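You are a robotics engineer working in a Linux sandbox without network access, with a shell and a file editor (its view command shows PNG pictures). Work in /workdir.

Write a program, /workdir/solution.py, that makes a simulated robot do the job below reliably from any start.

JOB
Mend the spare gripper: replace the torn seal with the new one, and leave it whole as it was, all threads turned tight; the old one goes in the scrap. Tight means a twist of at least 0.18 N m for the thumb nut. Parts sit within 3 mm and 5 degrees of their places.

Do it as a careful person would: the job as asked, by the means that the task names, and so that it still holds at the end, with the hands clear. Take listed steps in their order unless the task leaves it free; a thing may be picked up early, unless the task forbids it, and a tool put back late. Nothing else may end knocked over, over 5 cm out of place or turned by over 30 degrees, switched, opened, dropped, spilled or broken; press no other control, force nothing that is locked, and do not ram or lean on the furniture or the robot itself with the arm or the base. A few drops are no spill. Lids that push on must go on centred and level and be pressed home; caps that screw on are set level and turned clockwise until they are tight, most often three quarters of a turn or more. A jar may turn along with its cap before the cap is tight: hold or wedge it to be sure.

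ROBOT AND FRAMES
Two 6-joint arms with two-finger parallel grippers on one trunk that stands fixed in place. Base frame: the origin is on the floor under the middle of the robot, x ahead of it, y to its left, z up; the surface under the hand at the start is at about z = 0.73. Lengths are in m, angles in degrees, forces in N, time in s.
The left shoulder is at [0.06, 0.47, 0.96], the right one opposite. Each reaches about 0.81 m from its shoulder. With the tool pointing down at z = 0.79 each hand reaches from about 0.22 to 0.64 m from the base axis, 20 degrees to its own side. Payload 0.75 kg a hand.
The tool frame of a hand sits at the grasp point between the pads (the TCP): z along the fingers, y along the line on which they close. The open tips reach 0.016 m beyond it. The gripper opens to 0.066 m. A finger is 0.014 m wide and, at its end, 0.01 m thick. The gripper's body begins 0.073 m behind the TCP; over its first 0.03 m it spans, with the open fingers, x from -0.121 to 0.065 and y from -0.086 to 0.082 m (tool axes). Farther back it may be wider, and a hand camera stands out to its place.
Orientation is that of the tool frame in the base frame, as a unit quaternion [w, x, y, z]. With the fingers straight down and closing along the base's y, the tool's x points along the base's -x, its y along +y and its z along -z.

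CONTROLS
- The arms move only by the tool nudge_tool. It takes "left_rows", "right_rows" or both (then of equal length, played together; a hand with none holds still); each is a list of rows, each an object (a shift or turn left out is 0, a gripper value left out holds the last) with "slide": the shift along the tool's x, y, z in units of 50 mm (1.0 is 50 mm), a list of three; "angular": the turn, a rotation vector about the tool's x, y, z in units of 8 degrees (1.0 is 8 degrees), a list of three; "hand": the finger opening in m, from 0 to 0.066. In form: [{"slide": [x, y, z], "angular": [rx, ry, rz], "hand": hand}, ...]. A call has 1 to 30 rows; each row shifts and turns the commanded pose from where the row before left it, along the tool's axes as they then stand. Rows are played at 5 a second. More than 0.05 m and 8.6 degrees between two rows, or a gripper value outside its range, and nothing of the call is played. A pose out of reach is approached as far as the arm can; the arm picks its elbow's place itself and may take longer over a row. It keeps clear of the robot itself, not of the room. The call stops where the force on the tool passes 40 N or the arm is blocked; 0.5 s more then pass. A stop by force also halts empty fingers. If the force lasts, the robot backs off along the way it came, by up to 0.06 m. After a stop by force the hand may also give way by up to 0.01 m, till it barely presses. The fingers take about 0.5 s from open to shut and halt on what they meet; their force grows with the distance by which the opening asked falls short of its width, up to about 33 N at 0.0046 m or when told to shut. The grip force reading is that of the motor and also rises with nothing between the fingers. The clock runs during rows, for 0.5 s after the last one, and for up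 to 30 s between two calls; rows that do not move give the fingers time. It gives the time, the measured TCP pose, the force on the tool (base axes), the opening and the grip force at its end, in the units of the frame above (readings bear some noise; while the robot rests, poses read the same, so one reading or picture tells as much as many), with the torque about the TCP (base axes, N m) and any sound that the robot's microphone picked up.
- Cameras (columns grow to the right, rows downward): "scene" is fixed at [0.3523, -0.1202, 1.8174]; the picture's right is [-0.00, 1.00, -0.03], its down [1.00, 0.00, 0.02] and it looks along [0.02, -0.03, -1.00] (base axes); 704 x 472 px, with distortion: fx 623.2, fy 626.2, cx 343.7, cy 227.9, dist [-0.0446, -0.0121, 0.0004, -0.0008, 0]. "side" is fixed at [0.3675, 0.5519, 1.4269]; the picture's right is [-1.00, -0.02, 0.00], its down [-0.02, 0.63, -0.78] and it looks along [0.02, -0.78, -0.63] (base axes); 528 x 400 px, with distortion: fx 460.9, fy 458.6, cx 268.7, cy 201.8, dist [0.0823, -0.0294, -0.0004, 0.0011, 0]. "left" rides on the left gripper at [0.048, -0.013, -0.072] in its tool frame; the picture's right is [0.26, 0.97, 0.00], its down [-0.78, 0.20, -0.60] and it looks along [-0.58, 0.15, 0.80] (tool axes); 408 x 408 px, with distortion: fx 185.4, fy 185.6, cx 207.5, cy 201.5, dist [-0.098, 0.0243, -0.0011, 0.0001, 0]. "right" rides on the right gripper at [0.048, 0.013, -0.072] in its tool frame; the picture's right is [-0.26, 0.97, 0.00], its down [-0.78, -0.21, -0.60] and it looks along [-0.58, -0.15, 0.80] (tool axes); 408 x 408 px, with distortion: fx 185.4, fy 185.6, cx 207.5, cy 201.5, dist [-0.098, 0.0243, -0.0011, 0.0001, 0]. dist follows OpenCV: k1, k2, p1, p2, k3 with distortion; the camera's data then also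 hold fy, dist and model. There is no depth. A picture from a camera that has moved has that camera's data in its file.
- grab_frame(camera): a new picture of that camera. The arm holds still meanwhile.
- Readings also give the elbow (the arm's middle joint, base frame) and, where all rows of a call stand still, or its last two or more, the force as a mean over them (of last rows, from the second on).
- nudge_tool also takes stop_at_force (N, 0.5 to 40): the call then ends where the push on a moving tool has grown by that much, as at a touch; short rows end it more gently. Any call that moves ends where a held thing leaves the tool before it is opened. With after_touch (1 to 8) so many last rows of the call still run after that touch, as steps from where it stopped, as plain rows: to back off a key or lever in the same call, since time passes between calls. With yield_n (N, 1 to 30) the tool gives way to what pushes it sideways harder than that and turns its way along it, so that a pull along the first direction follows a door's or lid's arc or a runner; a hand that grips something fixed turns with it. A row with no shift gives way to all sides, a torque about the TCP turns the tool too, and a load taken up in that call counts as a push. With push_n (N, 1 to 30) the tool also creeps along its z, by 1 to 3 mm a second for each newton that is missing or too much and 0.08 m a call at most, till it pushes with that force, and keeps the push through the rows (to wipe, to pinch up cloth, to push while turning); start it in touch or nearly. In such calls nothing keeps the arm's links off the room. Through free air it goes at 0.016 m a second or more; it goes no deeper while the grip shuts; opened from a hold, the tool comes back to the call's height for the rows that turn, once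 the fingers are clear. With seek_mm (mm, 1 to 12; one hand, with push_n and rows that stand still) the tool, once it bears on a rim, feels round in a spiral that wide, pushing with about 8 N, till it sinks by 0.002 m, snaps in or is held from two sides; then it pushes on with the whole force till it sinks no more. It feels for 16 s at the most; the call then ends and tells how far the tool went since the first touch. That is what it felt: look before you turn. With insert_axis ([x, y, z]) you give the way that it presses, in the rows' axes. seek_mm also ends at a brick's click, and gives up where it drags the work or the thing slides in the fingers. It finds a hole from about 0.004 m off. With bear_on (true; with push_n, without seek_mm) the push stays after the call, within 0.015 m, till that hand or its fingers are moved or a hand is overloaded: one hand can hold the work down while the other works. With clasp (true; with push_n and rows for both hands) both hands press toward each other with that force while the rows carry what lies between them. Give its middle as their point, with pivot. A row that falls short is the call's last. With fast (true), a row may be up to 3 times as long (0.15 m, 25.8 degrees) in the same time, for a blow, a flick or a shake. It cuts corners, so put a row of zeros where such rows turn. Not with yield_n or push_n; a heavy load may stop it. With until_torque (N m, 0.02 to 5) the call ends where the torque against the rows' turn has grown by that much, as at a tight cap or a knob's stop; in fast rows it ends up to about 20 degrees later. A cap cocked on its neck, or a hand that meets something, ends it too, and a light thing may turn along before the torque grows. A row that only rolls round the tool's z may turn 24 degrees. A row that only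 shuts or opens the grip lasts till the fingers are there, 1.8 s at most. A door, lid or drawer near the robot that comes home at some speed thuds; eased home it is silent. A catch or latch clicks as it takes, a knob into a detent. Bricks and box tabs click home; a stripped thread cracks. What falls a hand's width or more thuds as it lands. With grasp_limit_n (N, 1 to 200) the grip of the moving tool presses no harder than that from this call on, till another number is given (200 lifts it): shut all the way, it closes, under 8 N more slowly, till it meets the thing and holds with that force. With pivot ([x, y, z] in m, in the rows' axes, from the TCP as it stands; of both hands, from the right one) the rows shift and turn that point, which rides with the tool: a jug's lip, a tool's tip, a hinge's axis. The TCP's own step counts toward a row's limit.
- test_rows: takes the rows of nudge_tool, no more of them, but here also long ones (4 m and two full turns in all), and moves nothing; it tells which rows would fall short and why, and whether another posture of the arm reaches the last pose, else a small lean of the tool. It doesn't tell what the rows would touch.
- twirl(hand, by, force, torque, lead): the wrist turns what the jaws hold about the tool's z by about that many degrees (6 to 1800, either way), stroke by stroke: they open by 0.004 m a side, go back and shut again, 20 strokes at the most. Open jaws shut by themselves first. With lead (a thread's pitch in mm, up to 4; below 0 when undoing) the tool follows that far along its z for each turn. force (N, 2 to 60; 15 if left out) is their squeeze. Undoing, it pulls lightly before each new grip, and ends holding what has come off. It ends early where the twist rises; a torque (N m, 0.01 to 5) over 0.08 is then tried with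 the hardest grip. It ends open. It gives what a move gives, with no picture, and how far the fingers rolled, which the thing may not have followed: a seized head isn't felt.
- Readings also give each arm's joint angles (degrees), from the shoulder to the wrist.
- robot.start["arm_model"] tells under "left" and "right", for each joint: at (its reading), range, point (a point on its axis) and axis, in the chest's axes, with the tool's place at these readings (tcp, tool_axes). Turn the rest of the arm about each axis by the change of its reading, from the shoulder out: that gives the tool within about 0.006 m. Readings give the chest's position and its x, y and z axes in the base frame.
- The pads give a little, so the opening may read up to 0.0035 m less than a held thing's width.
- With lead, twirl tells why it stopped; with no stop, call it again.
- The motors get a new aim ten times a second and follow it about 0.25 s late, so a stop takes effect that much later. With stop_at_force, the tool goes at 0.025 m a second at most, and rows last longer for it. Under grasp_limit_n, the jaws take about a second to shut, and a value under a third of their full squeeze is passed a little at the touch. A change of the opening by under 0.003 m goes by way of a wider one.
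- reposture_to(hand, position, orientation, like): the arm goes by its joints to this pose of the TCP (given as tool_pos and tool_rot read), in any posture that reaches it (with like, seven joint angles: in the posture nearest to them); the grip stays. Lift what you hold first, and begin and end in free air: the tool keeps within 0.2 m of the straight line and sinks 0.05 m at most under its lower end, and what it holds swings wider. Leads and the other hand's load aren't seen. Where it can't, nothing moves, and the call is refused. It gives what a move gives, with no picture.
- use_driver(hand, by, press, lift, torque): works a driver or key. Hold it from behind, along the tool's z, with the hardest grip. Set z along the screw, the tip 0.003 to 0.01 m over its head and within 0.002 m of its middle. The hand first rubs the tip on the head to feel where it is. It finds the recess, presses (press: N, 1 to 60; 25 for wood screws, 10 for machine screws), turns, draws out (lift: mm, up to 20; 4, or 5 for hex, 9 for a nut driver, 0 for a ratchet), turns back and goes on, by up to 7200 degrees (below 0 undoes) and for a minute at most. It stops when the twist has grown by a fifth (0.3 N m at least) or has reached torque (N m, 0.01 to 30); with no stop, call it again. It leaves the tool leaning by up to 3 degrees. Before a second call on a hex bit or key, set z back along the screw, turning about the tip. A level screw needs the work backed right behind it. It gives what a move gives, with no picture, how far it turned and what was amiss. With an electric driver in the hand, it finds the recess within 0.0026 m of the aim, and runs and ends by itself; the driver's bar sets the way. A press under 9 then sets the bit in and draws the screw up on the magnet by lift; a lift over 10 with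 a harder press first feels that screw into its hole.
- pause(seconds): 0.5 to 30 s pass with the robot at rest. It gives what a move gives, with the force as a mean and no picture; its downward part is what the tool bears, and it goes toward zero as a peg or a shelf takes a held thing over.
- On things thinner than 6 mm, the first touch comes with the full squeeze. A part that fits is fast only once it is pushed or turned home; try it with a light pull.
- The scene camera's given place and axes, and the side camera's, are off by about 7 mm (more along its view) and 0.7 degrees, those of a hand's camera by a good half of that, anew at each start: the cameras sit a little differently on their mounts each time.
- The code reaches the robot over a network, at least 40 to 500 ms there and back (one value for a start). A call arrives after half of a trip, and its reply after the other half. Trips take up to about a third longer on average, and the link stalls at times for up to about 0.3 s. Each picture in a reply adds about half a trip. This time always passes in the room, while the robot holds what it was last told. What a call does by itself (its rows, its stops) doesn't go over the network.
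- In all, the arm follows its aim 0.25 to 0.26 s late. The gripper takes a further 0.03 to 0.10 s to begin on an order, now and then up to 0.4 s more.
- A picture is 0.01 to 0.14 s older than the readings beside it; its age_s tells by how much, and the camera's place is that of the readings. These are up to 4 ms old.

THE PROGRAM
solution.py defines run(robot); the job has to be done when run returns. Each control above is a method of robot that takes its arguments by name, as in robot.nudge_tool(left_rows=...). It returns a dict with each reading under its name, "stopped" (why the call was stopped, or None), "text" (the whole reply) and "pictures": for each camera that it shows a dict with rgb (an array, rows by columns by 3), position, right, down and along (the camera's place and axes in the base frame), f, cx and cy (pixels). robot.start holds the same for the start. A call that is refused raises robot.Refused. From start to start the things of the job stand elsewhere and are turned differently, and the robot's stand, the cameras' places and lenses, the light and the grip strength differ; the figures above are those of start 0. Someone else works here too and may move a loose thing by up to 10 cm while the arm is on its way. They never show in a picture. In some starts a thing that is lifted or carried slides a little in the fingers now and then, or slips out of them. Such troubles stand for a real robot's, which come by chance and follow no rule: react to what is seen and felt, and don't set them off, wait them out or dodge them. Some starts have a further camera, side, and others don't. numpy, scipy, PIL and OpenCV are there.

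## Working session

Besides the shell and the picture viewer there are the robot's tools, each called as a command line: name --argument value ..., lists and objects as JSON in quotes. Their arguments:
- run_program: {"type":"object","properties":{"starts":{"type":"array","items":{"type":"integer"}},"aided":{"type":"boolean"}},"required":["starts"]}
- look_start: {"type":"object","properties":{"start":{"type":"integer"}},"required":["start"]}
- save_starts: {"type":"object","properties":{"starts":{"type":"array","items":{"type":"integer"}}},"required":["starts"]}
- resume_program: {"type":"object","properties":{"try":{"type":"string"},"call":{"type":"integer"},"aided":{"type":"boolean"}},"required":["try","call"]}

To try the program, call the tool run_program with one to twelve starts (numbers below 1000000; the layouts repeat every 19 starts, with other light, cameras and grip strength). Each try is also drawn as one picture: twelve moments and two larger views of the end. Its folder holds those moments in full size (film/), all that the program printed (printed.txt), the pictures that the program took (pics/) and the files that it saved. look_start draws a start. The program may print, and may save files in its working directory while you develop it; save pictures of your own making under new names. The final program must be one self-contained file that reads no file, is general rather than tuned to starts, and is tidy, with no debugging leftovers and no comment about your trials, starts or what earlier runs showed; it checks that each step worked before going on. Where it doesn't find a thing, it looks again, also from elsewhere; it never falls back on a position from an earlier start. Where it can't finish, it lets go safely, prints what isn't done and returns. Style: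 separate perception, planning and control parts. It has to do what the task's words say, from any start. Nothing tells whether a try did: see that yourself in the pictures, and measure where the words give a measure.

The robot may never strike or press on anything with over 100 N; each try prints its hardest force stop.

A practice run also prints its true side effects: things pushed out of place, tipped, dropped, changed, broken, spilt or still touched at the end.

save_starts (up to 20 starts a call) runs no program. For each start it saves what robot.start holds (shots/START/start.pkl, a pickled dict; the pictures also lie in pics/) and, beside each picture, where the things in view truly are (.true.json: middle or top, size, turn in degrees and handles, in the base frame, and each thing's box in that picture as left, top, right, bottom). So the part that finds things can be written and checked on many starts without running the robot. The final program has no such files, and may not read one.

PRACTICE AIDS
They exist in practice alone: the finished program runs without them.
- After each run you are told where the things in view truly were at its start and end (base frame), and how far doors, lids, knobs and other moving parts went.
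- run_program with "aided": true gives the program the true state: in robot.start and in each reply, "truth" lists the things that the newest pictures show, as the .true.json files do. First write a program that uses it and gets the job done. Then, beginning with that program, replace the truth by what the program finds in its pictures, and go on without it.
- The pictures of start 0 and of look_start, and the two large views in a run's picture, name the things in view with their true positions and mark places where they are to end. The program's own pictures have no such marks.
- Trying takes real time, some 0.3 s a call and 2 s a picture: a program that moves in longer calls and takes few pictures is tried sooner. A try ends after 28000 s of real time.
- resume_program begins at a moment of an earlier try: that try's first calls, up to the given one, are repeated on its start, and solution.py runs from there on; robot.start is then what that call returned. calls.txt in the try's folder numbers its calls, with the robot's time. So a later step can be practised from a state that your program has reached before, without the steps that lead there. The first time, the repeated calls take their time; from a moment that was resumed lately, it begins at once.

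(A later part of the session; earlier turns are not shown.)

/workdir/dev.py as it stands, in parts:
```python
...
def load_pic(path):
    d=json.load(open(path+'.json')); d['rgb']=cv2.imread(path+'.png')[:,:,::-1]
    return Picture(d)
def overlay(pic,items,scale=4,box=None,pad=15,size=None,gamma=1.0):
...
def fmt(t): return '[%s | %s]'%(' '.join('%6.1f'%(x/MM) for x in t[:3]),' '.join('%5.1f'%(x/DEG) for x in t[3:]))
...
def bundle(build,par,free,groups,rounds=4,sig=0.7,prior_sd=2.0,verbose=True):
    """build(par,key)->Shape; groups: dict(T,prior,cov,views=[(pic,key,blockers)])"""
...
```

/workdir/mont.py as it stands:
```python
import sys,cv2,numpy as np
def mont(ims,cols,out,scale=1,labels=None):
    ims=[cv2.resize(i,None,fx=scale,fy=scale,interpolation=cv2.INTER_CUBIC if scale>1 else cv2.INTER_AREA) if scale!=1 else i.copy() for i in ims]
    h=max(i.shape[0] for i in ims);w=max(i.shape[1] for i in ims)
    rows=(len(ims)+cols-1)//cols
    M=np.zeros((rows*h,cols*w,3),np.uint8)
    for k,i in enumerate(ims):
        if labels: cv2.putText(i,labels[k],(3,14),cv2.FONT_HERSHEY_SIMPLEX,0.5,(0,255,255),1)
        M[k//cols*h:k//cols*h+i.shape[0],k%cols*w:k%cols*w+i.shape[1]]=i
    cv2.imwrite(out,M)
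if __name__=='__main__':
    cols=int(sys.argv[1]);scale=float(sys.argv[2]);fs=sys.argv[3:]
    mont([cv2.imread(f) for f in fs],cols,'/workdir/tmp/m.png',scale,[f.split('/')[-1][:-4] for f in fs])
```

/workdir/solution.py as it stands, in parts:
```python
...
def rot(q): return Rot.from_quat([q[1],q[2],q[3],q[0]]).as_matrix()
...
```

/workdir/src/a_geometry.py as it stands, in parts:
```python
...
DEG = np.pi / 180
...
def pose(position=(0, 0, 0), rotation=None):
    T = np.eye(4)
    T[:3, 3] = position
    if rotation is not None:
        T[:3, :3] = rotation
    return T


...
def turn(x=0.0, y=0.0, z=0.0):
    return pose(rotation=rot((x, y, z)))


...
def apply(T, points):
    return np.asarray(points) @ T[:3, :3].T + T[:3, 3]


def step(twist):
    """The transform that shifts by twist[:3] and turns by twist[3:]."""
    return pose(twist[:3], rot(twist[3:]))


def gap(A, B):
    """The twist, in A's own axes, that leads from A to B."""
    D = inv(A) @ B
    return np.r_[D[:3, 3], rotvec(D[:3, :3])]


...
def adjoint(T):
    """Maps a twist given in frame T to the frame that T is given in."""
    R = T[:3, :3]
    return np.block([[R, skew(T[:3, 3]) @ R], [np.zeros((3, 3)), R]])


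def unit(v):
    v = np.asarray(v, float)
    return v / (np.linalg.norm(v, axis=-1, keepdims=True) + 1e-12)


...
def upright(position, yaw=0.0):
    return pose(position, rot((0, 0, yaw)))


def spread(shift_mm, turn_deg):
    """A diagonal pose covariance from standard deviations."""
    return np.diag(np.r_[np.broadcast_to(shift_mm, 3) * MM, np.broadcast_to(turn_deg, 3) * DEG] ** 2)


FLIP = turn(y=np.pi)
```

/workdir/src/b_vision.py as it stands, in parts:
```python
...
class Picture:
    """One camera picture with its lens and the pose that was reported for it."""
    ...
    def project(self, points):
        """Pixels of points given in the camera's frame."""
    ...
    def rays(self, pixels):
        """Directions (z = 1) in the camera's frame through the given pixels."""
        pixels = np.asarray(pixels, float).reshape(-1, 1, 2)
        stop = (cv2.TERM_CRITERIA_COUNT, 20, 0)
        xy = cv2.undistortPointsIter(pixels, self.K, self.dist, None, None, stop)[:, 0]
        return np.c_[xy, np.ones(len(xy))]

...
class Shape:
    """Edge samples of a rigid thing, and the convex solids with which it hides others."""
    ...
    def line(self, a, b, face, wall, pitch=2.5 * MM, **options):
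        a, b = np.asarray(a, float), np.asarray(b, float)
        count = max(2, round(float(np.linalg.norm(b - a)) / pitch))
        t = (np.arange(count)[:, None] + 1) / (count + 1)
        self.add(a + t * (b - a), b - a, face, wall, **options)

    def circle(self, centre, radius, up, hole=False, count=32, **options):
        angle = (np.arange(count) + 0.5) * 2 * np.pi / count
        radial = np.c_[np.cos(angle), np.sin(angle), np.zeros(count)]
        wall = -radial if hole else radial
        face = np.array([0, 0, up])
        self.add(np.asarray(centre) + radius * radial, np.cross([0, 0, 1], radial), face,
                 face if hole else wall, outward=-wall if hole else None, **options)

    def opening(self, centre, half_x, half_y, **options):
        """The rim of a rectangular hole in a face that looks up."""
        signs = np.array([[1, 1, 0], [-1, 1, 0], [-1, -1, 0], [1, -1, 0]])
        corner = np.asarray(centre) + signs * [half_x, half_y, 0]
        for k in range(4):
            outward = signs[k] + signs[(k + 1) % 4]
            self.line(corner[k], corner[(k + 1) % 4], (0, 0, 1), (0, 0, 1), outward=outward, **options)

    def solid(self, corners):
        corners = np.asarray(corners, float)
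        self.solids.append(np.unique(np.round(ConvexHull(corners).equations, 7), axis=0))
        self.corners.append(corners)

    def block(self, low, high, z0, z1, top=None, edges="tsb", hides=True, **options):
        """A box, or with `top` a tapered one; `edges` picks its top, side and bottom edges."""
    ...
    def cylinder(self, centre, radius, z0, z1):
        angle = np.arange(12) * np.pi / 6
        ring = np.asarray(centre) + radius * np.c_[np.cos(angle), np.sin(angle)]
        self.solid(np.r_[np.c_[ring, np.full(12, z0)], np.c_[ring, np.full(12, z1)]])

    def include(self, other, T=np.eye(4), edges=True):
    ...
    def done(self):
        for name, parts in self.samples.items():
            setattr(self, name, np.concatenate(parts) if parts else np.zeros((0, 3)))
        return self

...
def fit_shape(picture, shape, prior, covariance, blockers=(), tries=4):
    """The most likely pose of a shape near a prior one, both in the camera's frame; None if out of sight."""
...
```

View /workdir/tmp/m.png

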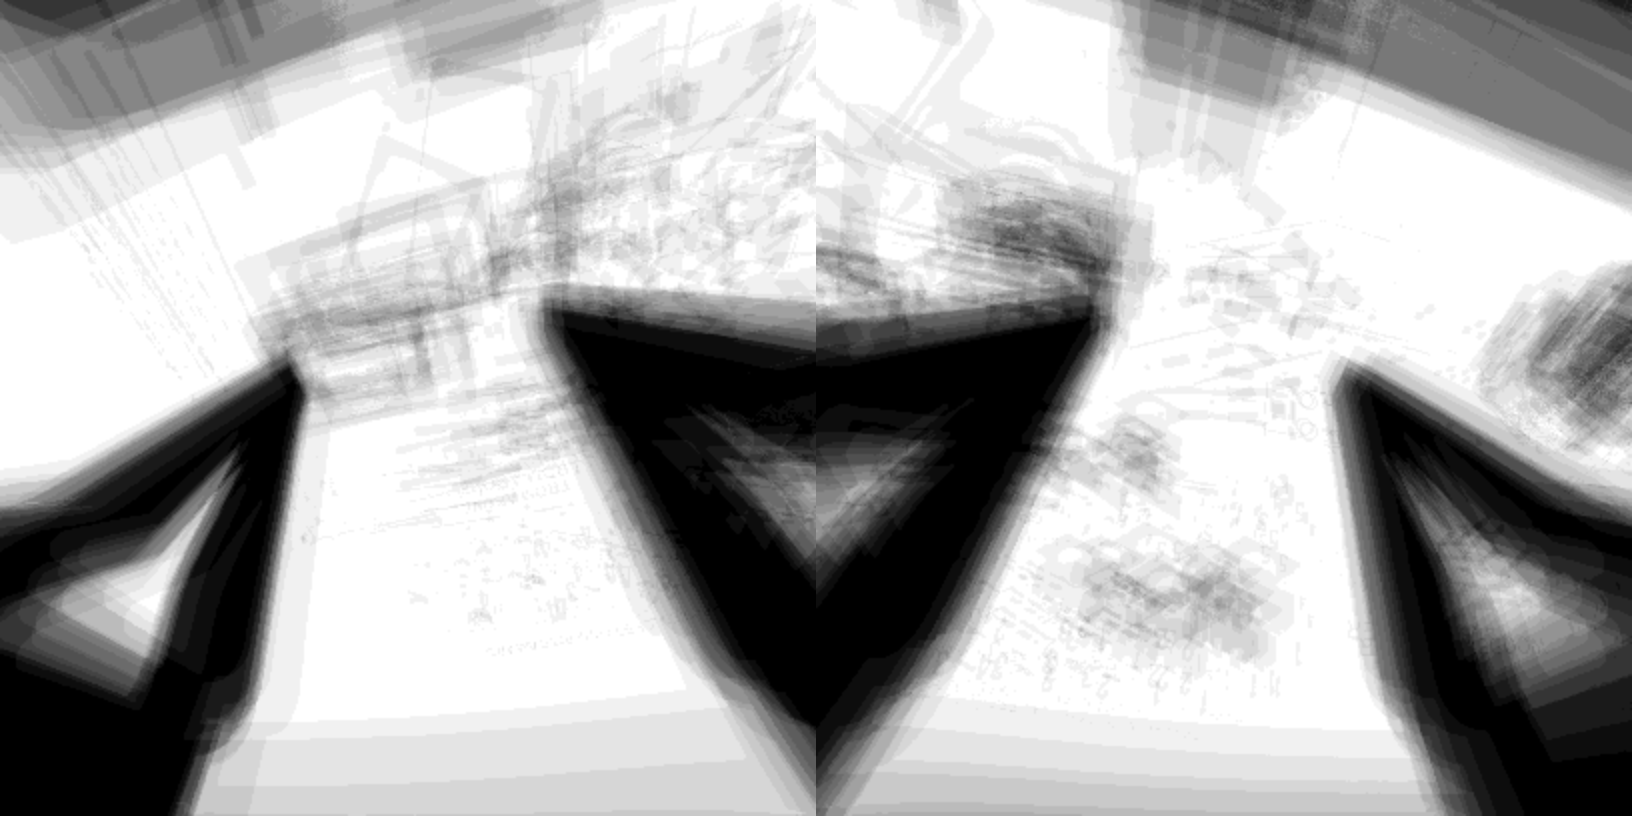

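```bash
cd /workdir; cat > t1.py <<'E'
from dev import *
MOUNT={'right':pose([.048,.013,-.072],rot([-.44787,-.58158,1.75946])),'left':pose([.048,-.013,-.072],rot([-.54365,-.41785,1.26406]))}
def build(p,w):
    s=Shape()
    for g in (1,-1):
        def P(x,y,z): return np.array([x*MM,g*(w/2+y*MM),z*MM])
        A=P(p['a'],p['ya'],p['z']);B=P(-p['b'],p['ya'],p['z']);C=P(-p['c'],p['yc'],-45);D=P(p['dx'],p['dy'],-15)
        up=(0.5,0,-1)
        s.line(A+(B-A)*0.05,B+(A-B)*0.05,up,up,outward=(0,-g,0),look=DARK,pitch=1*MM)
        s.line(B,C,up,up,outward=(0,-g,0),look=DARK,pitch=1.5*MM)
        s.line(A,D,up,up,outward=(1,0,0),look=DARK,pitch=1.5*MM)
    return s.done()
pic=load_pic('runs/002_start7/pics/003_right');M=MOUNT['right']
def tri(obs,M):
    A=np.zeros((3,3));b=np.zeros(3)
    for px,y in obs:
        r=unit(M[:3,:3]@pic.rays([px])[0]);o=M[:3,3]-[0,y,0]
        P=np.eye(3)-np.outer(r,r);A+=P;b+=P@o
    return np.linalg.solve(A,b)/MM
from scipy.optimize import least_squares
def lined(P,Q,px):
    a,b=apply(inv(M),np.array([P,Q])*MM);n=unit(np.cross(a,b));return 185*n@unit(pic.rays([np.array(px)/2])[0])
def f(x):
    a,b,z,c,yc,dx,dy=x
    r=list((pic.project(apply(inv(M),np.array([[a,33,z],[a,-33,z]])*MM))-np.array([[545,295],[290,355]])/2).ravel())
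    r+=[a+b-9.5]
    r+=[lined([-b,33,z],[-c,33+yc,-45],(690,620)),lined([-b,-33,z],[-c,-33-yc,-45],(265,660)),lined([a,33,z],[dx,33+dy,-15],(780,320)),lined([a,-33,z],[dx,-33-dy,-15],(100,465))]
    return r
r=least_squares(f,[8,2,12,12,0,14,14]);print(r.x,r.fun)
par=dict(zip('a b z c yc dx dy'.split(),r.x));par['ya']=0.
groups=[]
def cov_tool(M): A=adjoint(M);return A@spread(3.0,0.4)@A.T
for i in range(19):
  s=pickle.load(open(f'shots/{i}/start.pkl','rb'))
  for side in MOUNT:
    p=Picture(s['pictures'][side]);w=s[side+'_gripper_width']
    G=dict(prior=inv(MOUNT[side]),cov=cov_tool(MOUNT[side]),views=[(p,w,())],side=side,i=i)
    if (i,side)==(7,'right'): G['views']+=[(load_pic(f'runs/002_start7/pics/{n}_right'),w,()) for n,w in (('015',.0657),('019',.0502),('023',.0353),('026',.025))]
    G['T']=G['prior'];groups.append(G)
for it in range(3):
  for G in groups:
    p,w,_=G['views'][0]
    F=fit_shape(p,build(par,w),G['T'],G['cov']);G['T']=F.T;G['match']=F.match
  bundle(build,par,list(par),groups,prior_sd=3)
E=np.array([np.r_[inv(G['T'])[:3,3]-MOUNT[G['side']][:3,3],gap(MOUNT[G['side']],inv(G['T']))[3:]] for G in groups])
for G,e in zip(groups,E): print(G['i'],G['side'],fmt(e),'%.2f'%G['match'])
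print(fmt(E.mean(0)),fmt(E.std(0)))
mont([overlay(G['views'][0][0],[(build(par,G['views'][0][1]),G['T'],())],box=(40,120,400,330),scale=2) for G in groups[:6]],2,'tmp/m.png')
E
time python3 t1.py
```

```text
[ 9.9  -0.4  13.98 38.83 13.6  14.48 17.5 ] [-4.78  0.48 -2.33  1.14  0.   -0.   -0.   -0.   -0.  ]
rms 0.238 n 5279 a=8.95(0.48) b=1.26(0.48) z=14.78(0.50) c=23.14(0.53) yc=5.94(0.11) dx=14.48(0.48) dy=14.14(0.38) ya=-0.11(0.05)
rms 0.184 n 5373 a=8.93(0.48) b=1.34(0.48) z=15.54(0.50) c=22.82(0.51) yc=5.71(0.08) dx=14.60(0.48) dy=14.56(0.35) ya=-0.07(0.05)
rms 0.183 n 5373 a=8.94(0.48) b=1.34(0.48) z=15.57(0.50) c=22.81(0.51) yc=5.71(0.08) dx=14.62(0.48) dy=14.57(0.35) ya=-0.07(0.05)
0 right [  -1.3    1.2   -2.6 |   0.4  -0.5   0.2] 1.00
0 left [  -4.7    1.0    4.6 |   0.2   0.1  -0.4] 0.91
1 right [   5.9   -6.6   -0.8 |  -0.1  -0.1   0.5] 0.97
1 left [  -0.3    2.0    0.8 |  -0.2   0.3   0.0] 0.95
2 right [  -3.4   -2.5    2.6 |  -0.2  -0.4   0.2] 1.00
2 left [  -5.9   -4.2    1.7 |  -0.1   0.2   0.3] 0.95
3 right [  -4.1   -2.2    4.3 |  -0.1  -0.3  -0.0] 0.93
3 left [   2.3    2.1    1.6 |  -0.2   0.1  -0.3] 0.99
4 right [  -2.0   -2.2   -3.4 |  -0.3  -0.4  -0.1] 1.00
4 left [  -4.2   -2.3    1.1 |  -0.1   0.3  -0.3] 0.97
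5 right [   0.3   -1.9    0.2 |  -0.1   0.1   0.1] 0.96
5 left [  -0.6    6.4    1.2 |   0.2  -0.6   0.6] 0.91
6 right [  -3.4   -1.2   -1.2 |   0.1  -0.4  -0.1] 0.97
6 left [  -0.1   -0.6    0.3 |  -0.4   0.6  -0.1] 0.93
7 right [  -5.4   -2.7    4.1 |   0.2  -0.4   0.1] 0.99
7 left [  -1.1    3.5    3.3 |   0.1   0.4  -0.1] 0.99
8 right [  -1.7    3.0   -7.1 |   0.2   0.1  -0.1] 1.00
8 left [  -2.6    1.1    4.5 |   0.4   0.4  -0.1] 0.89
9 right [   0.9   -0.1    0.9 |   0.0   0.0   0.2] 0.90
9 left [   0.4    6.5   -2.9 |  -0.1   0.3   0.1] 0.94
10 right [   1.7   -0.2    1.7 |  -0.1   0.3   0.2] 0.97
10 left [   5.5    1.4   -9.3 |  -0.1   0.5  -0.3] 0.99
11 right [   0.8   -0.7   -0.5 |  -0.4  -0.1   0.7] 0.98
11 left [   6.0   -0.4   -2.7 |  -0.2   0.5  -0.2] 1.00
12 right [   0.8   -1.4   -0.9 |   0.1  -0.3  -0.2] 0.95
12 left [   2.7    1.5    3.7 |   0.0   0.3  -0.1] 0.99
13 right [   1.0   -0.1    4.7 |  -0.2  -0.4   0.3] 0.94
13 left [  -1.0   -2.3    6.6 |   0.1  -0.0  -0.3] 0.89
14 right [  -4.0   -4.7    4.6 |  -0.4  -0.2  -0.1] 0.98
14 left [  -3.8    2.2    9.8 |  -0.3   0.2  -0.3] 0.95
15 right [   3.1    2.4   -2.6 |   0.1  -0.2   0.5] 1.00
15 left [   6.1    1.1   -4.0 |   0.4   0.5  -0.4] 0.99
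16 right [   3.5    5.4   -9.3 |  -0.3   0.2  -0.0] 0.97
16 left [   0.0    3.5   -0.9 |   0.2   0.5   0.4] 0.99
17 right [   7.3    1.9   -5.4 |   0.3   0.1   0.7] 0.95
17 left [  -3.6    0.4   -3.6 |   0.2   0.4  -0.4] 0.94
18 right [  -0.5    2.0    0.6 |   0.2  -0.4  -0.2] 0.98
18 left [   5.3   -1.4   -5.7 |   0.1   0.4  -0.1] 1.00
[  -0.0    0.3    0.0 |  -0.0   0.1   0.0] [   3.5    2.8    4.2 |   0.2   0.3   0.3]
real	0m14.:00s
user	0m13.918s
sys	0m1.353s
```

```bash
cd /workdir; cat > model_dev.py <<'E'
from dev import *
MOUNT={'right':pose([.048,.013,-.072],rot([-.44787,-.58158,1.75946])),'left':pose([.048,-.013,-.072],rot([-.54365,-.41785,1.26406]))}
def jaws(w):
    s=Shape()
    for g in (1,-1):
        def P(x,y,z): return np.array([x*MM,g*(w/2+y*MM),z*MM])
        A=P(8.94,0,15.6);B=P(-1.34,0,15.6);C=P(-22.8,5.75,-45);D=P(14.6,14.6,-15)
        up=(0.5,0,-1)
        s.line(A+(B-A)*0.05,B+(A-B)*0.05,up,up,outward=(0,-g,0),look=DARK,pitch=1*MM)
        s.line(B,C,up,up,outward=(0,-g,0),look=DARK,pitch=1.5*MM)
        s.line(A,D,up,up,outward=(1,0,0),look=DARK,pitch=1.5*MM)
        s.solid([A,B,C,P(-28,7,-60),P(18,24,-33),P(20,7,-60),P(22,36,-50),P(-20,36,-50),P(22,30,-68),P(-28,30,-68)])
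    return s.done()
def mount(pic,side,w):
    A=adjoint(MOUNT[side]);C=A@spread(3.5,0.3)@A.T
    T=inv(MOUNT[side])
    for _ in range(2): T=fit_shape(pic,jaws(w),T,C).T
    return inv(T)
PAR=dict(fx=50,fy=65,fz=6,bx=25,by=74,bz0=58,pz=131,px=28,py=78,nr=12.5,nz=147,ny=63,hr=3,sx=7.5,sy0=10,sy1=45,
  gy=23,gx=13,g0=-11.5,g1=13.5,gz=157,tx=10,t0=-11.5,t1=9,t2=-2,tz=210,rx=10,r0=-13.5,rz0=182,rz1=210,cr=31,cz=22)
PAR={k:float(v) for k,v in PAR.items()}
def finger(p):
    q={k:v*MM for k,v in p.items()};s=Shape();z=0.132
    s.block((-q['gx'],q['g0']),(q['gx'],q['g1']),0,q['gz']-z)
    s.block((-q['tx'],q['t0']),(q['tx'],q['t1']),q['gz']-z,q['tz']-z,top=((-q['tx'],q['t0']),(q['tx'],q['t2'])),edges='ts')
    s.block((-q['rx'],q['r0']),(q['rx'],q['t0']),q['rz0']-z,q['rz1']-z,look=RED,only='outline')
    return s.done()
def build(p,key=None):
    q={k:v*MM for k,v in p.items()};s=Shape()
    s.block((-q['fx'],-q['fy']),(q['fx'],q['fy']),0,q['fz'],edges='t',look=NAVY,only='outline')
    s.block((-q['fx'],-q['fy']),(q['fx'],q['fy']),0,q['fz'],edges='b',look=NAVY,only='outline',hides=False)
    s.block((-q['bx'],-q['by']),(q['bx'],q['by']),q['bz0'],.112,edges='sb',only='outline')
    s.cylinder((0,0),q['cr'],q['fz'],q['cz']);s.cylinder((0,0),.024,q['fz'],q['bz0'])
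    s.block((-.027,-.077),(.027,.077),.112,.122,edges='')
    s.block((-q['px'],-q['py']),(q['px'],q['py']),.122,q['pz'],edges='t')
    F=finger(p)
    for g in (1,-1):
        s.opening((0,g*(q['sy0']+q['sy1'])/2,q['pz']),q['sx'],(q['sy1']-q['sy0'])/2,look=DARK,pitch=1.5*MM)
        s.circle((0,g*q['ny'],q['nz']),q['nr'],1,look=YELLOW,only='outline')
        s.circle((0,g*q['ny'],q['pz']),q['nr'],-1,look=YELLOW,only='outline')
        s.circle((0,g*q['ny'],q['nz']),q['hr'],1,hole=True,look=(-.7,0,-.7),count=12)
        s.cylinder((0,g*q['ny']),q['nr'],q['pz'],q['nz'])
        s.include(F,upright((0,g*q['gy'],.132),0 if g>0 else np.pi))
    return s.done()
E
cat > t2.py <<'E'
from model_dev import *
S=build(PAR);W=upright((.364,-.13,.73))
d='runs/002_start7/pics/'
M=mount(load_pic(d+'015_right'),'right',.0657)
ims=[]
for n in ['003_right','006_right','008_right','013_right','015_right','065_right','066_scene','067_side','000_scene']:
    p=load_pic(d+n);hand='right' in n
    C=p.reported@inv(MOUNT['right'])@M if hand else p.reported
    T=inv(C)@W;bl=[(jaws(.0657),inv(M),1*MM)] if hand else []
    T0=T
    for sd in ((8,2),(3,1)):
        F=fit_shape(p,S,T,spread(*sd),bl);T=F.T
    print(n,fmt(gap(T0,T)),F.match)
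    ims.append(overlay(p,[(S,T,bl)],size=540))
mont(ims,3,'tmp/m.png')
E
time python3 t2.py
```

```text
003_right [ -12.6   27.5    1.1 |   4.2   1.1   0.3] 0.750682195940183
006_right [ -12.1   22.7    1.5 |   4.2   1.3  -0.7] 0.7126418297767954
008_right [ -10.0   26.9    3.0 |   4.3   0.9  -0.0] 0.7961838384246755
013_right [  -7.1   19.1    5.1 |   2.6   0.7  -0.8] 0.8173299421057969
015_right [  -2.0   15.8   10.0 |   2.7   0.0  -1.2] 0.7545622968622963
065_right [ -12.0   22.9    0.5 |   3.8   1.4  -0.3] 0.7547174934238177
066_scene [  -2.4   -0.2   14.6 |   0.4  -1.3   0.5] 0.6440773715853081
067_side [  -5.2    4.7    3.5 |   0.0  -0.1  -0.6] 0.29040827570222405
000_scene [  -2.9    0.3   15.0 |   0.4  -1.3   0.5] 0.6763895315176273
real	0m6.655s
user	0m8.431s
sys	0m0.327s
```

View /workdir/tmp/m.png

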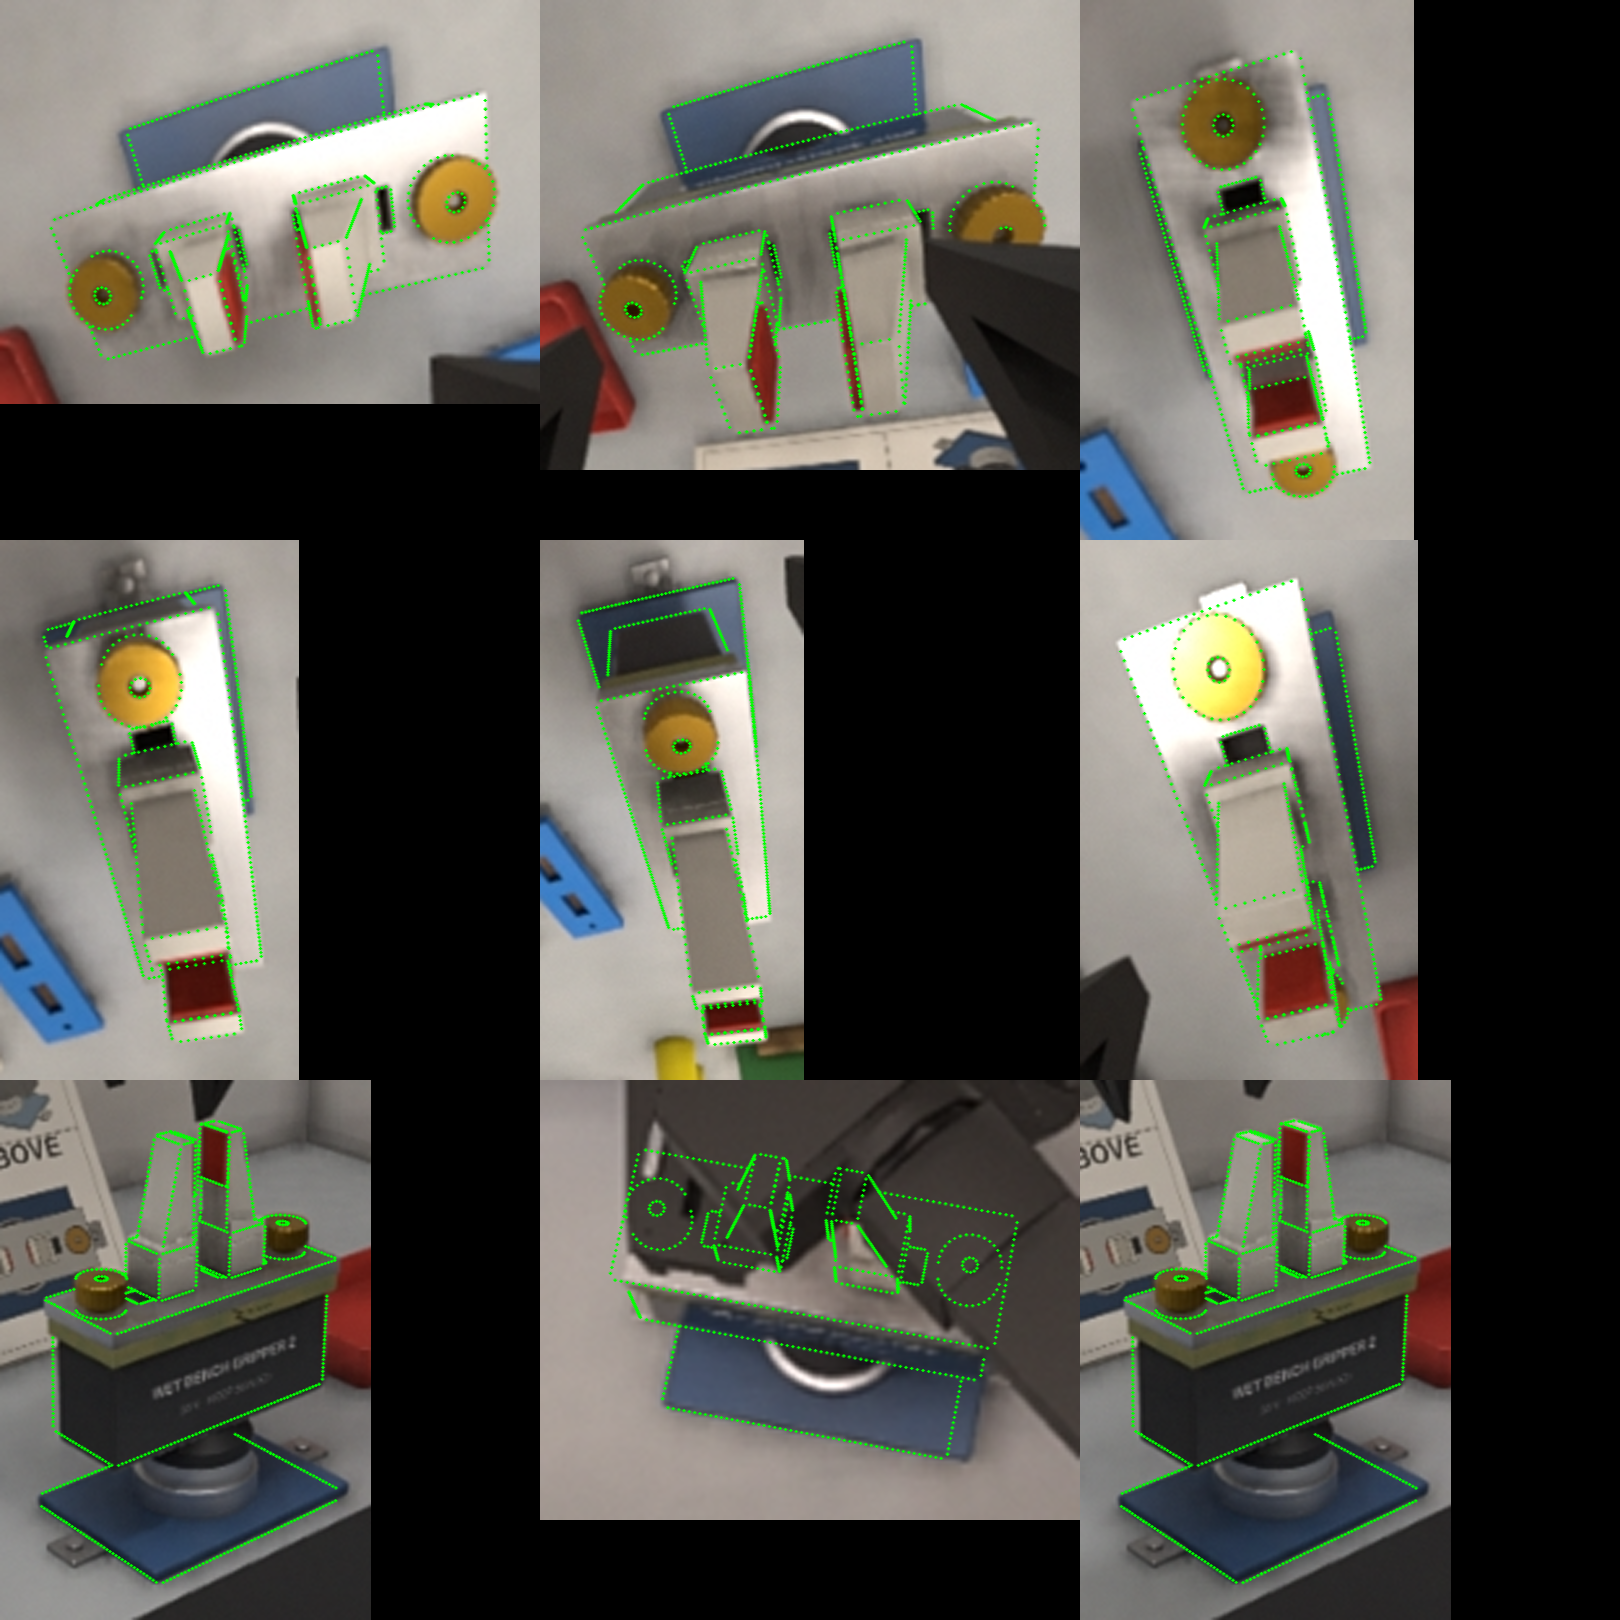

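```bash
cd /workdir; cat > t2.py <<'E'
from model_dev import *
par=dict(PAR);par.update(fy=70.,fx=48.,bx=24.,by=72.)
S=build(par);W=upright((.364,-.13,.73))
d='runs/002_start7/pics/'
M=mount(load_pic(d+'015_right'),'right',.0657)
groups=[]
for n in ['003_right','006_right','008_right','010_right','013_right','015_right','063_right','065_right']:
    p=load_pic(d+n)
    C=p.reported@inv(MOUNT['right'])@M
    groups.append(dict(T=inv(C)@W,views=[(p,0,[(jaws(.0657),inv(M),1*MM)])],n=n))
for i in range(19):
    s=pickle.load(open(f'shots/{i}/start.pkl','rb'))
    c=[t['centre'] for t in json.load(open(f'shots/{i}/pics/000_scene.true.json'))['things'] if t['name']=='cover plate'][0]
    for cam in ('scene','side'):
        p=Picture(s['pictures'][cam])
        groups.append(dict(T=inv(p.reported)@upright((c[0],c[1],.73)),views=[(p,0,[])],n=f'{i}{cam}'))
for G in groups:
    p,_,bl=G['views'][0];G['prior']=G['T'];G['cov']=spread(20,4) if 'right' in G['n'] else spread(12,0.8)
    for sd in ((8,2),(8,1),(3,1)):
        F=fit_shape(p,S,G['T'],spread(*sd),bl);G['T']=F.T
    G['match']=F.match
print([(G['n'],round(G['match'],2)) for G in groups])
groups=[G for G in groups if G['match']>0.62]
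free=[k for k in par if k not in 'py ny pz gy cr cz'.split()]
for it in range(3):
    bundle(build,par,free,groups,sig=(1.2,0.8,0.7)[it])
pickle.dump((par,[(G['n'],G['T']) for G in groups]),open('tmp/par.pkl','wb'))
S=build(par)
mont([overlay(G['views'][0][0],[(S,G['T'],G['views'][0][2])],size=520) for G in groups[1:2]+groups[5:6]+groups[10:17]],3,'tmp/m.png')
E
time python3 t2.py
```

```text
[('003_right', np.float64(0.77)), ('006_right', np.float64(0.76)), ('008_right', np.float64(0.8)), ('010_right', np.float64(0.76)), ('013_right', np.float64(0.8)), ('015_right', np.float64(0.78)), ('063_right', np.float64(0.77)), ('065_right', np.float64(0.76)), ('0scene', np.float64(0.8)), ('0side', np.float64(0.7)), ('1scene', np.float64(0.76)), ('1side', np.float64(0.76)), ('2scene', np.float64(0.62)), ('2side', np.float64(0.71)), ('3scene', np.float64(0.72)), ('3side', np.float64(0.66)), ('4scene', np.float64(0.74)), ('4side', np.float64(0.31)), ('5scene', np.float64(0.81)), ('5side', np.float64(0.81)), ('6scene', np.float64(0.68)), ('6side', np.float64(0.73)), ('7scene', np.float64(0.71)), ('7side', np.float64(0.8)), ('8scene', np.float64(0.71)), ('8side', np.float64(0.72)), ('9scene', np.float64(0.73)), ('9side', np.float64(0.82)), ('10scene', np.float64(0.62)), ('10side', np.float64(0.75)), ('11scene', np.float64(0.61)), ('11side', np.float64(0.82)), ('12scene', np.float64(0.72)), ('12side', np.float64(0.75)), ('13scene', np.float64(0.66)), ('13side', np.float64(0.66)), ('14scene', np.float64(0.71)), ('14side', np.float64(0.78)), ('15scene', np.float64(0.57)), ('15side', np.float64(0.74)), ('16scene', np.float64(0.64)), ('16side', np.float64(0.73)), ('17scene', np.float64(0.71)), ('17side', np.float64(0.78)), ('18scene', np.float64(0.69)), ('18side', np.float64(0.74))]
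rms 0.548 n 18069 fx=50.59(0.04) fy=70.56(0.05) fz=5.43(0.09) bx=22.96(0.04) by=74.22(0.05) bz0=52.61(0.05) px=28.04(0.02) nr=11.61(0.02) nz=147.31(0.05) hr=3.13(0.03) sx=7.63(0.05) sy0=9.23(0.05) sy1=44.03(0.05) gx=12.88(0.02) g0=-11.02(0.04) g1=13.04(0.03) gz=158.45(0.06) tx=9.96(0.02) t0=-11.17(0.02) t1=8.89(0.06) t2=-3.15(0.03) tz=210.70(0.05) rx=8.60(0.03) r0=-13.72(0.03) rz0=182.00(0.10) rz1=209.96(0.07)
rms 0.442 n 17233 fx=50.56(0.04) fy=70.54(0.05) fz=5.34(0.10) bx=23.13(0.04) by=74.07(0.05) bz0=52.72(0.05) px=28.07(0.02) nr=11.73(0.02) nz=147.39(0.05) hr=3.13(0.03) sx=7.57(0.05) sy0=9.27(0.05) sy1=44.06(0.05) gx=12.87(0.02) g0=-10.77(0.04) g1=13.14(0.03) gz=158.32(0.06) tx=9.90(0.02) t0=-11.08(0.02) t1=8.96(0.07) t2=-3.02(0.03) tz=210.80(0.06) rx=8.60(0.03) r0=-13.72(0.03) rz0=182.18(0.10) rz1=210.04(0.08)
rms 0.411 n 16935 fx=50.56(0.04) fy=70.56(0.05) fz=5.32(0.10) bx=23.17(0.04) by=74.04(0.05) bz0=52.77(0.05) px=28.08(0.02) nr=11.88(0.02) nz=147.41(0.05) hr=3.13(0.03) sx=7.55(0.05) sy0=9.30(0.05) sy1=44.06(0.05) gx=12.86(0.02) g0=-10.73(0.04) g1=13.15(0.03) gz=158.37(0.06) tx=9.89(0.02) t0=-11.06(0.02) t1=8.99(0.07) t2=-3.00(0.03) tz=210.93(0.06) rx=8.60(0.03) r0=-13.71(0.03) rz0=182.30(0.10) rz1=210.16(0.08)
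real	0m55.935s
user	1m7.333s
sys	0m2.026s
```

View /workdir/tmp/m.png

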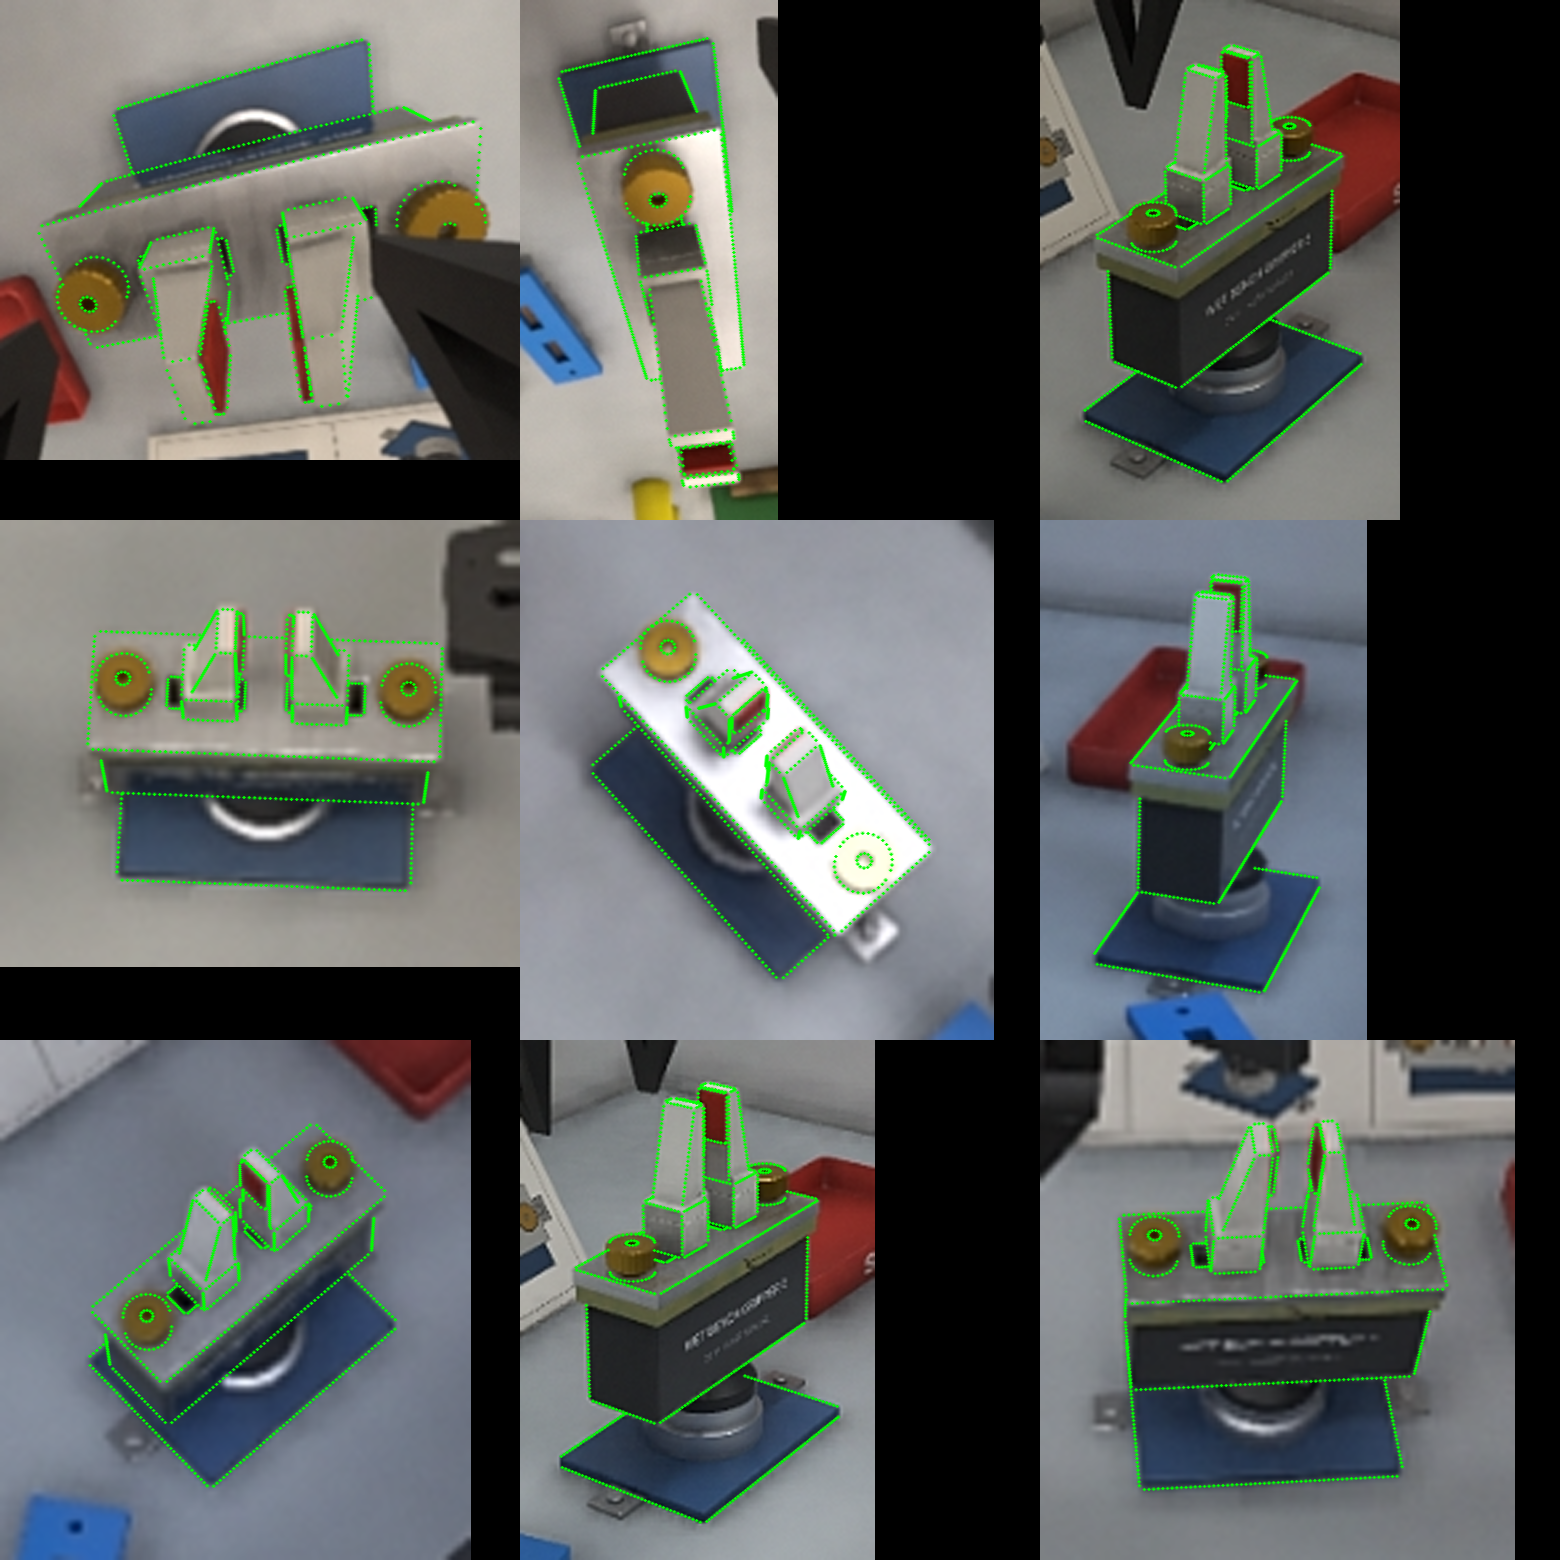

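```bash
cd /workdir; df -h . | tail -1; cat > devlog.py <<'E'


import pickle as _pickle
class Logged:
    def __init__(s, robot):
        s._r = robot; s.start = robot.start; s.Refused = robot.Refused; s.log = [("start", {}, s._strip(robot.start))]
    @staticmethod
    def _strip(r):
        r = dict(r)
        r["pictures"] = {c: {k: v for k, v in p.items() if k != "rgb"} for c, p in r.get("pictures", {}).items()}
        return r
    def __getattr__(s, name):
        def call(**kw):
            r = getattr(s._r, name)(**kw)
            s.log.append((name, kw, s._strip(r)))
            return r
        return call
    def note(s, kind, **kw):
        s.log.append((kind, kw, {}))
    def save(s):
        _pickle.dump(s.log, open("log.pkl", "wb"))
E
cat > exp1.py <<'E'
def qpose(p,q): return pose(p,Rotation.from_quat([q[1],q[2],q[3],q[0]]).as_matrix())
class Arm0:
    def __init__(s,robot,side):
        s.robot,s.side=robot,side; s.last=robot.start; s.cmd=s.read()
    def read(s): return qpose(s.last[s.side+'_tool_pos'],s.last[s.side+'_tool_rot'])
    def go(s,T,ds=0.03,extra=0,**kw):
        d=gap(s.cmd,T)
        n=int(max(1,np.ceil(np.linalg.norm(d[:3])/ds),np.ceil(np.linalg.norm(d[3:])/DEG/8)))
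        rows=[];C=s.cmd
        for i in range(n):
            N=s.cmd@step(d*(i+1)/n);g=gap(C,N);C=N
            rows.append({'slide':list(g[:3]/0.05),'angular':list(g[3:]/DEG/8)})
        rows+=[{}]*0+[{'slide':[0,0,0]}]*extra
        s.last=s.robot.nudge_tool(**{s.side+'_rows':rows},**kw); s.cmd=T
        s.robot.note('cmd',T=T,side=s.side)
def run(robot):
    robot=Logged(robot)
    c=[t['centre'] for t in robot.start['truth'] if t['name']=='cover plate'][0]
    R=Arm0(robot,'right');L=Arm0(robot,'left')
    L.go(upright((0.3,0.3,1.05))@FLIP)
    rng=np.random.default_rng(1)
    def at(x,y,z,yaw,rx=0,ry=0): return upright((c[0]+x,c[1]+y,z),yaw*DEG)@FLIP@turn(x=rx*DEG)@turn(y=ry*DEG)
    for T in [at(0,0,1.03,0),at(0,0,.98,0),at(-.05,0,.98,0),at(-.05,0,1.0,0,0,-15),at(-.03,-.05,1.0,0,15,0),at(-.03,0.03,1.0,0,-15,0),at(0,0,1.0,45),at(0,0,1.0,90),
       at(0,-.06,.98,90),at(0,-.06,1.06,90),at(0,-.12,.96,90,0,-20),at(0.05,-.1,1.0,90,15,0),at(-.05,-.1,1.0,90,-15,0),at(0,-.16,.90,90),at(0,-.16,.82,90),at(-.08,-.16,.82,80),at(0.08,-.16,.82,100),at(0.08,-.16,1.0,100),
       at(0,0,1.02,135),at(0.02,0,1.02,170),at(0.02,0,1.02,90),at(0,0,1.02,0),at(0,0,1.02,-45),at(0,0.03,1.0,-90),at(0,0.06,.98,-90),at(0,0.1,.98,-90),at(0,0,1.02,0)]:
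        R.go(T,extra=2); robot.grab_frame(camera='right')
    R.go(at(0,-.05,.99,90),extra=2); robot.grab_frame(camera='right')
    for k in range(24):
        R.go(at(0,-.05,.99,90)@step(np.r_[rng.normal(size=3)*.006,rng.normal(size=3)*1.5*DEG]),extra=2); robot.grab_frame(camera='right')
    for k in range(4):
        robot.pause(seconds=2); robot.note('cmd',T=R.cmd,side='right')
    robot.save()
E
cat src/a_geometry.py devlog.py exp1.py > solution.py
```

```text
/dev/vda        252G  1.5G   80G   2% /
```

run_program --starts '[7,0]' --aided true

```text
start 7: the program ran to its end; ended at 107 s after 109 calls; force stops 0; side effects: none; picture: runs/003_start7/film.png
truly, at the start (base frame, m): seal middle [0.496, 0.031, 0.749], turned -80.0 degrees; cover plate middle [0.364, -0.13, 0.856], turned -90.0 degrees; thumb nut middle [0.364, -0.067, 0.869], turned -90.0 degrees; gripper finger middle [0.364, -0.107, 0.901], turned -90.0 degrees; thumb nut middle [0.364, -0.193, 0.869], turned -90.0 degrees; gripper finger middle [0.364, -0.153, 0.901], turned 90.0 degrees; torn seal middle [0.364, -0.13, 0.847], turned -90.0 degrees; scrap top [0.454, -0.4, 0.733], turned -90.0 degrees; seal block middle [0.496, 0.031, 0.737], turned -80.0 degrees; scrap tray middle [0.454, -0.4, 0.745], turned -90.0 degrees; leaflet middle [0.663, -0.054, 0.863], turned -91.0 degrees
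truly, at the end (base frame, m): seal middle [0.496, 0.031, 0.749], turned -80.0 degrees; cover plate middle [0.364, -0.13, 0.856], turned -90.0 degrees; thumb nut middle [0.364, -0.067, 0.869], turned -90.0 degrees; gripper finger middle [0.364, -0.107, 0.901], turned -90.0 degrees; thumb nut middle [0.364, -0.193, 0.869], turned -90.0 degrees; gripper finger middle [0.364, -0.153, 0.901], turned 90.0 degrees; torn seal middle [0.364, -0.13, 0.847], turned -90.0 degrees; scrap top [0.454, -0.4, 0.733], turned -90.0 degrees; garnish board middle [0.299, 0.445, 0.803], turned 0.0 degrees; garnish board middle [0.299, 0.49, 0.803], turned 0.0 degrees; garnish board middle [0.299, 0.535, 0.803], turned 0.0 degrees; scrap tray middle [0.454, -0.4, 0.745], turned -90.0 degrees; beaker middle [0.464, 0.445, 0.771], turned 90.0 degrees; seal block middle [0.496, 0.031, 0.737], turned -80.0 degrees; leaflet middle [0.663, -0.054, 0.863], turned -91.0 degrees; board block middle [0.299, 0.49, 0.743], turned -90.0 degrees

start 0: the program ran to its end; ended at 110 s after 109 calls; force stops 0; side effects: none; picture: runs/003_start0/film.png
truly, at the start (base frame, m): seal middle [0.376, 0.017, 0.749], turned -83.0 degrees; cover plate middle [0.414, -0.13, 0.856], turned -90.0 degrees; thumb nut middle [0.414, -0.067, 0.869], turned -90.0 degrees; gripper finger middle [0.414, -0.107, 0.901], turned -90.0 degrees; thumb nut middle [0.414, -0.193, 0.869], turned -90.0 degrees; gripper finger middle [0.414, -0.153, 0.901], turned 90.0 degrees; torn seal middle [0.414, -0.13, 0.847], turned -90.0 degrees; scrap top [0.504, -0.4, 0.733], turned -90.0 degrees; seal block middle [0.376, 0.017, 0.737], turned -83.0 degrees
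truly, at the end (base frame, m): seal middle [0.376, 0.017, 0.749], turned -83.0 degrees; cover plate middle [0.414, -0.13, 0.856], turned -90.0 degrees; thumb nut middle [0.414, -0.067, 0.869], turned -90.0 degrees; gripper finger middle [0.414, -0.107, 0.901], turned -90.0 degrees; thumb nut middle [0.414, -0.193, 0.869], turned -90.0 degrees; gripper finger middle [0.414, -0.153, 0.901], turned 90.0 degrees; torn seal middle [0.414, -0.13, 0.847], turned -90.0 degrees; scrap top [0.504, -0.4, 0.733], turned -90.0 degrees; garnish board middle [0.349, 0.445, 0.803], turned 0.0 degrees; garnish board middle [0.349, 0.49, 0.803], turned 0.0 degrees; seal block middle [0.376, 0.017, 0.737], turned -83.0 degrees; leaflet middle [0.675, -0.026, 0.863], turned -104.0 degrees; scrap tray middle [0.504, -0.4, 0.745], turned -90.0 degrees; garnish board middle [0.349, 0.535, 0.803], turned 0.0 degrees; board block middle [0.349, 0.49, 0.743], turned -90.0 degrees; beaker middle [0.514, 0.445, 0.771], turned 90.0 degrees
```

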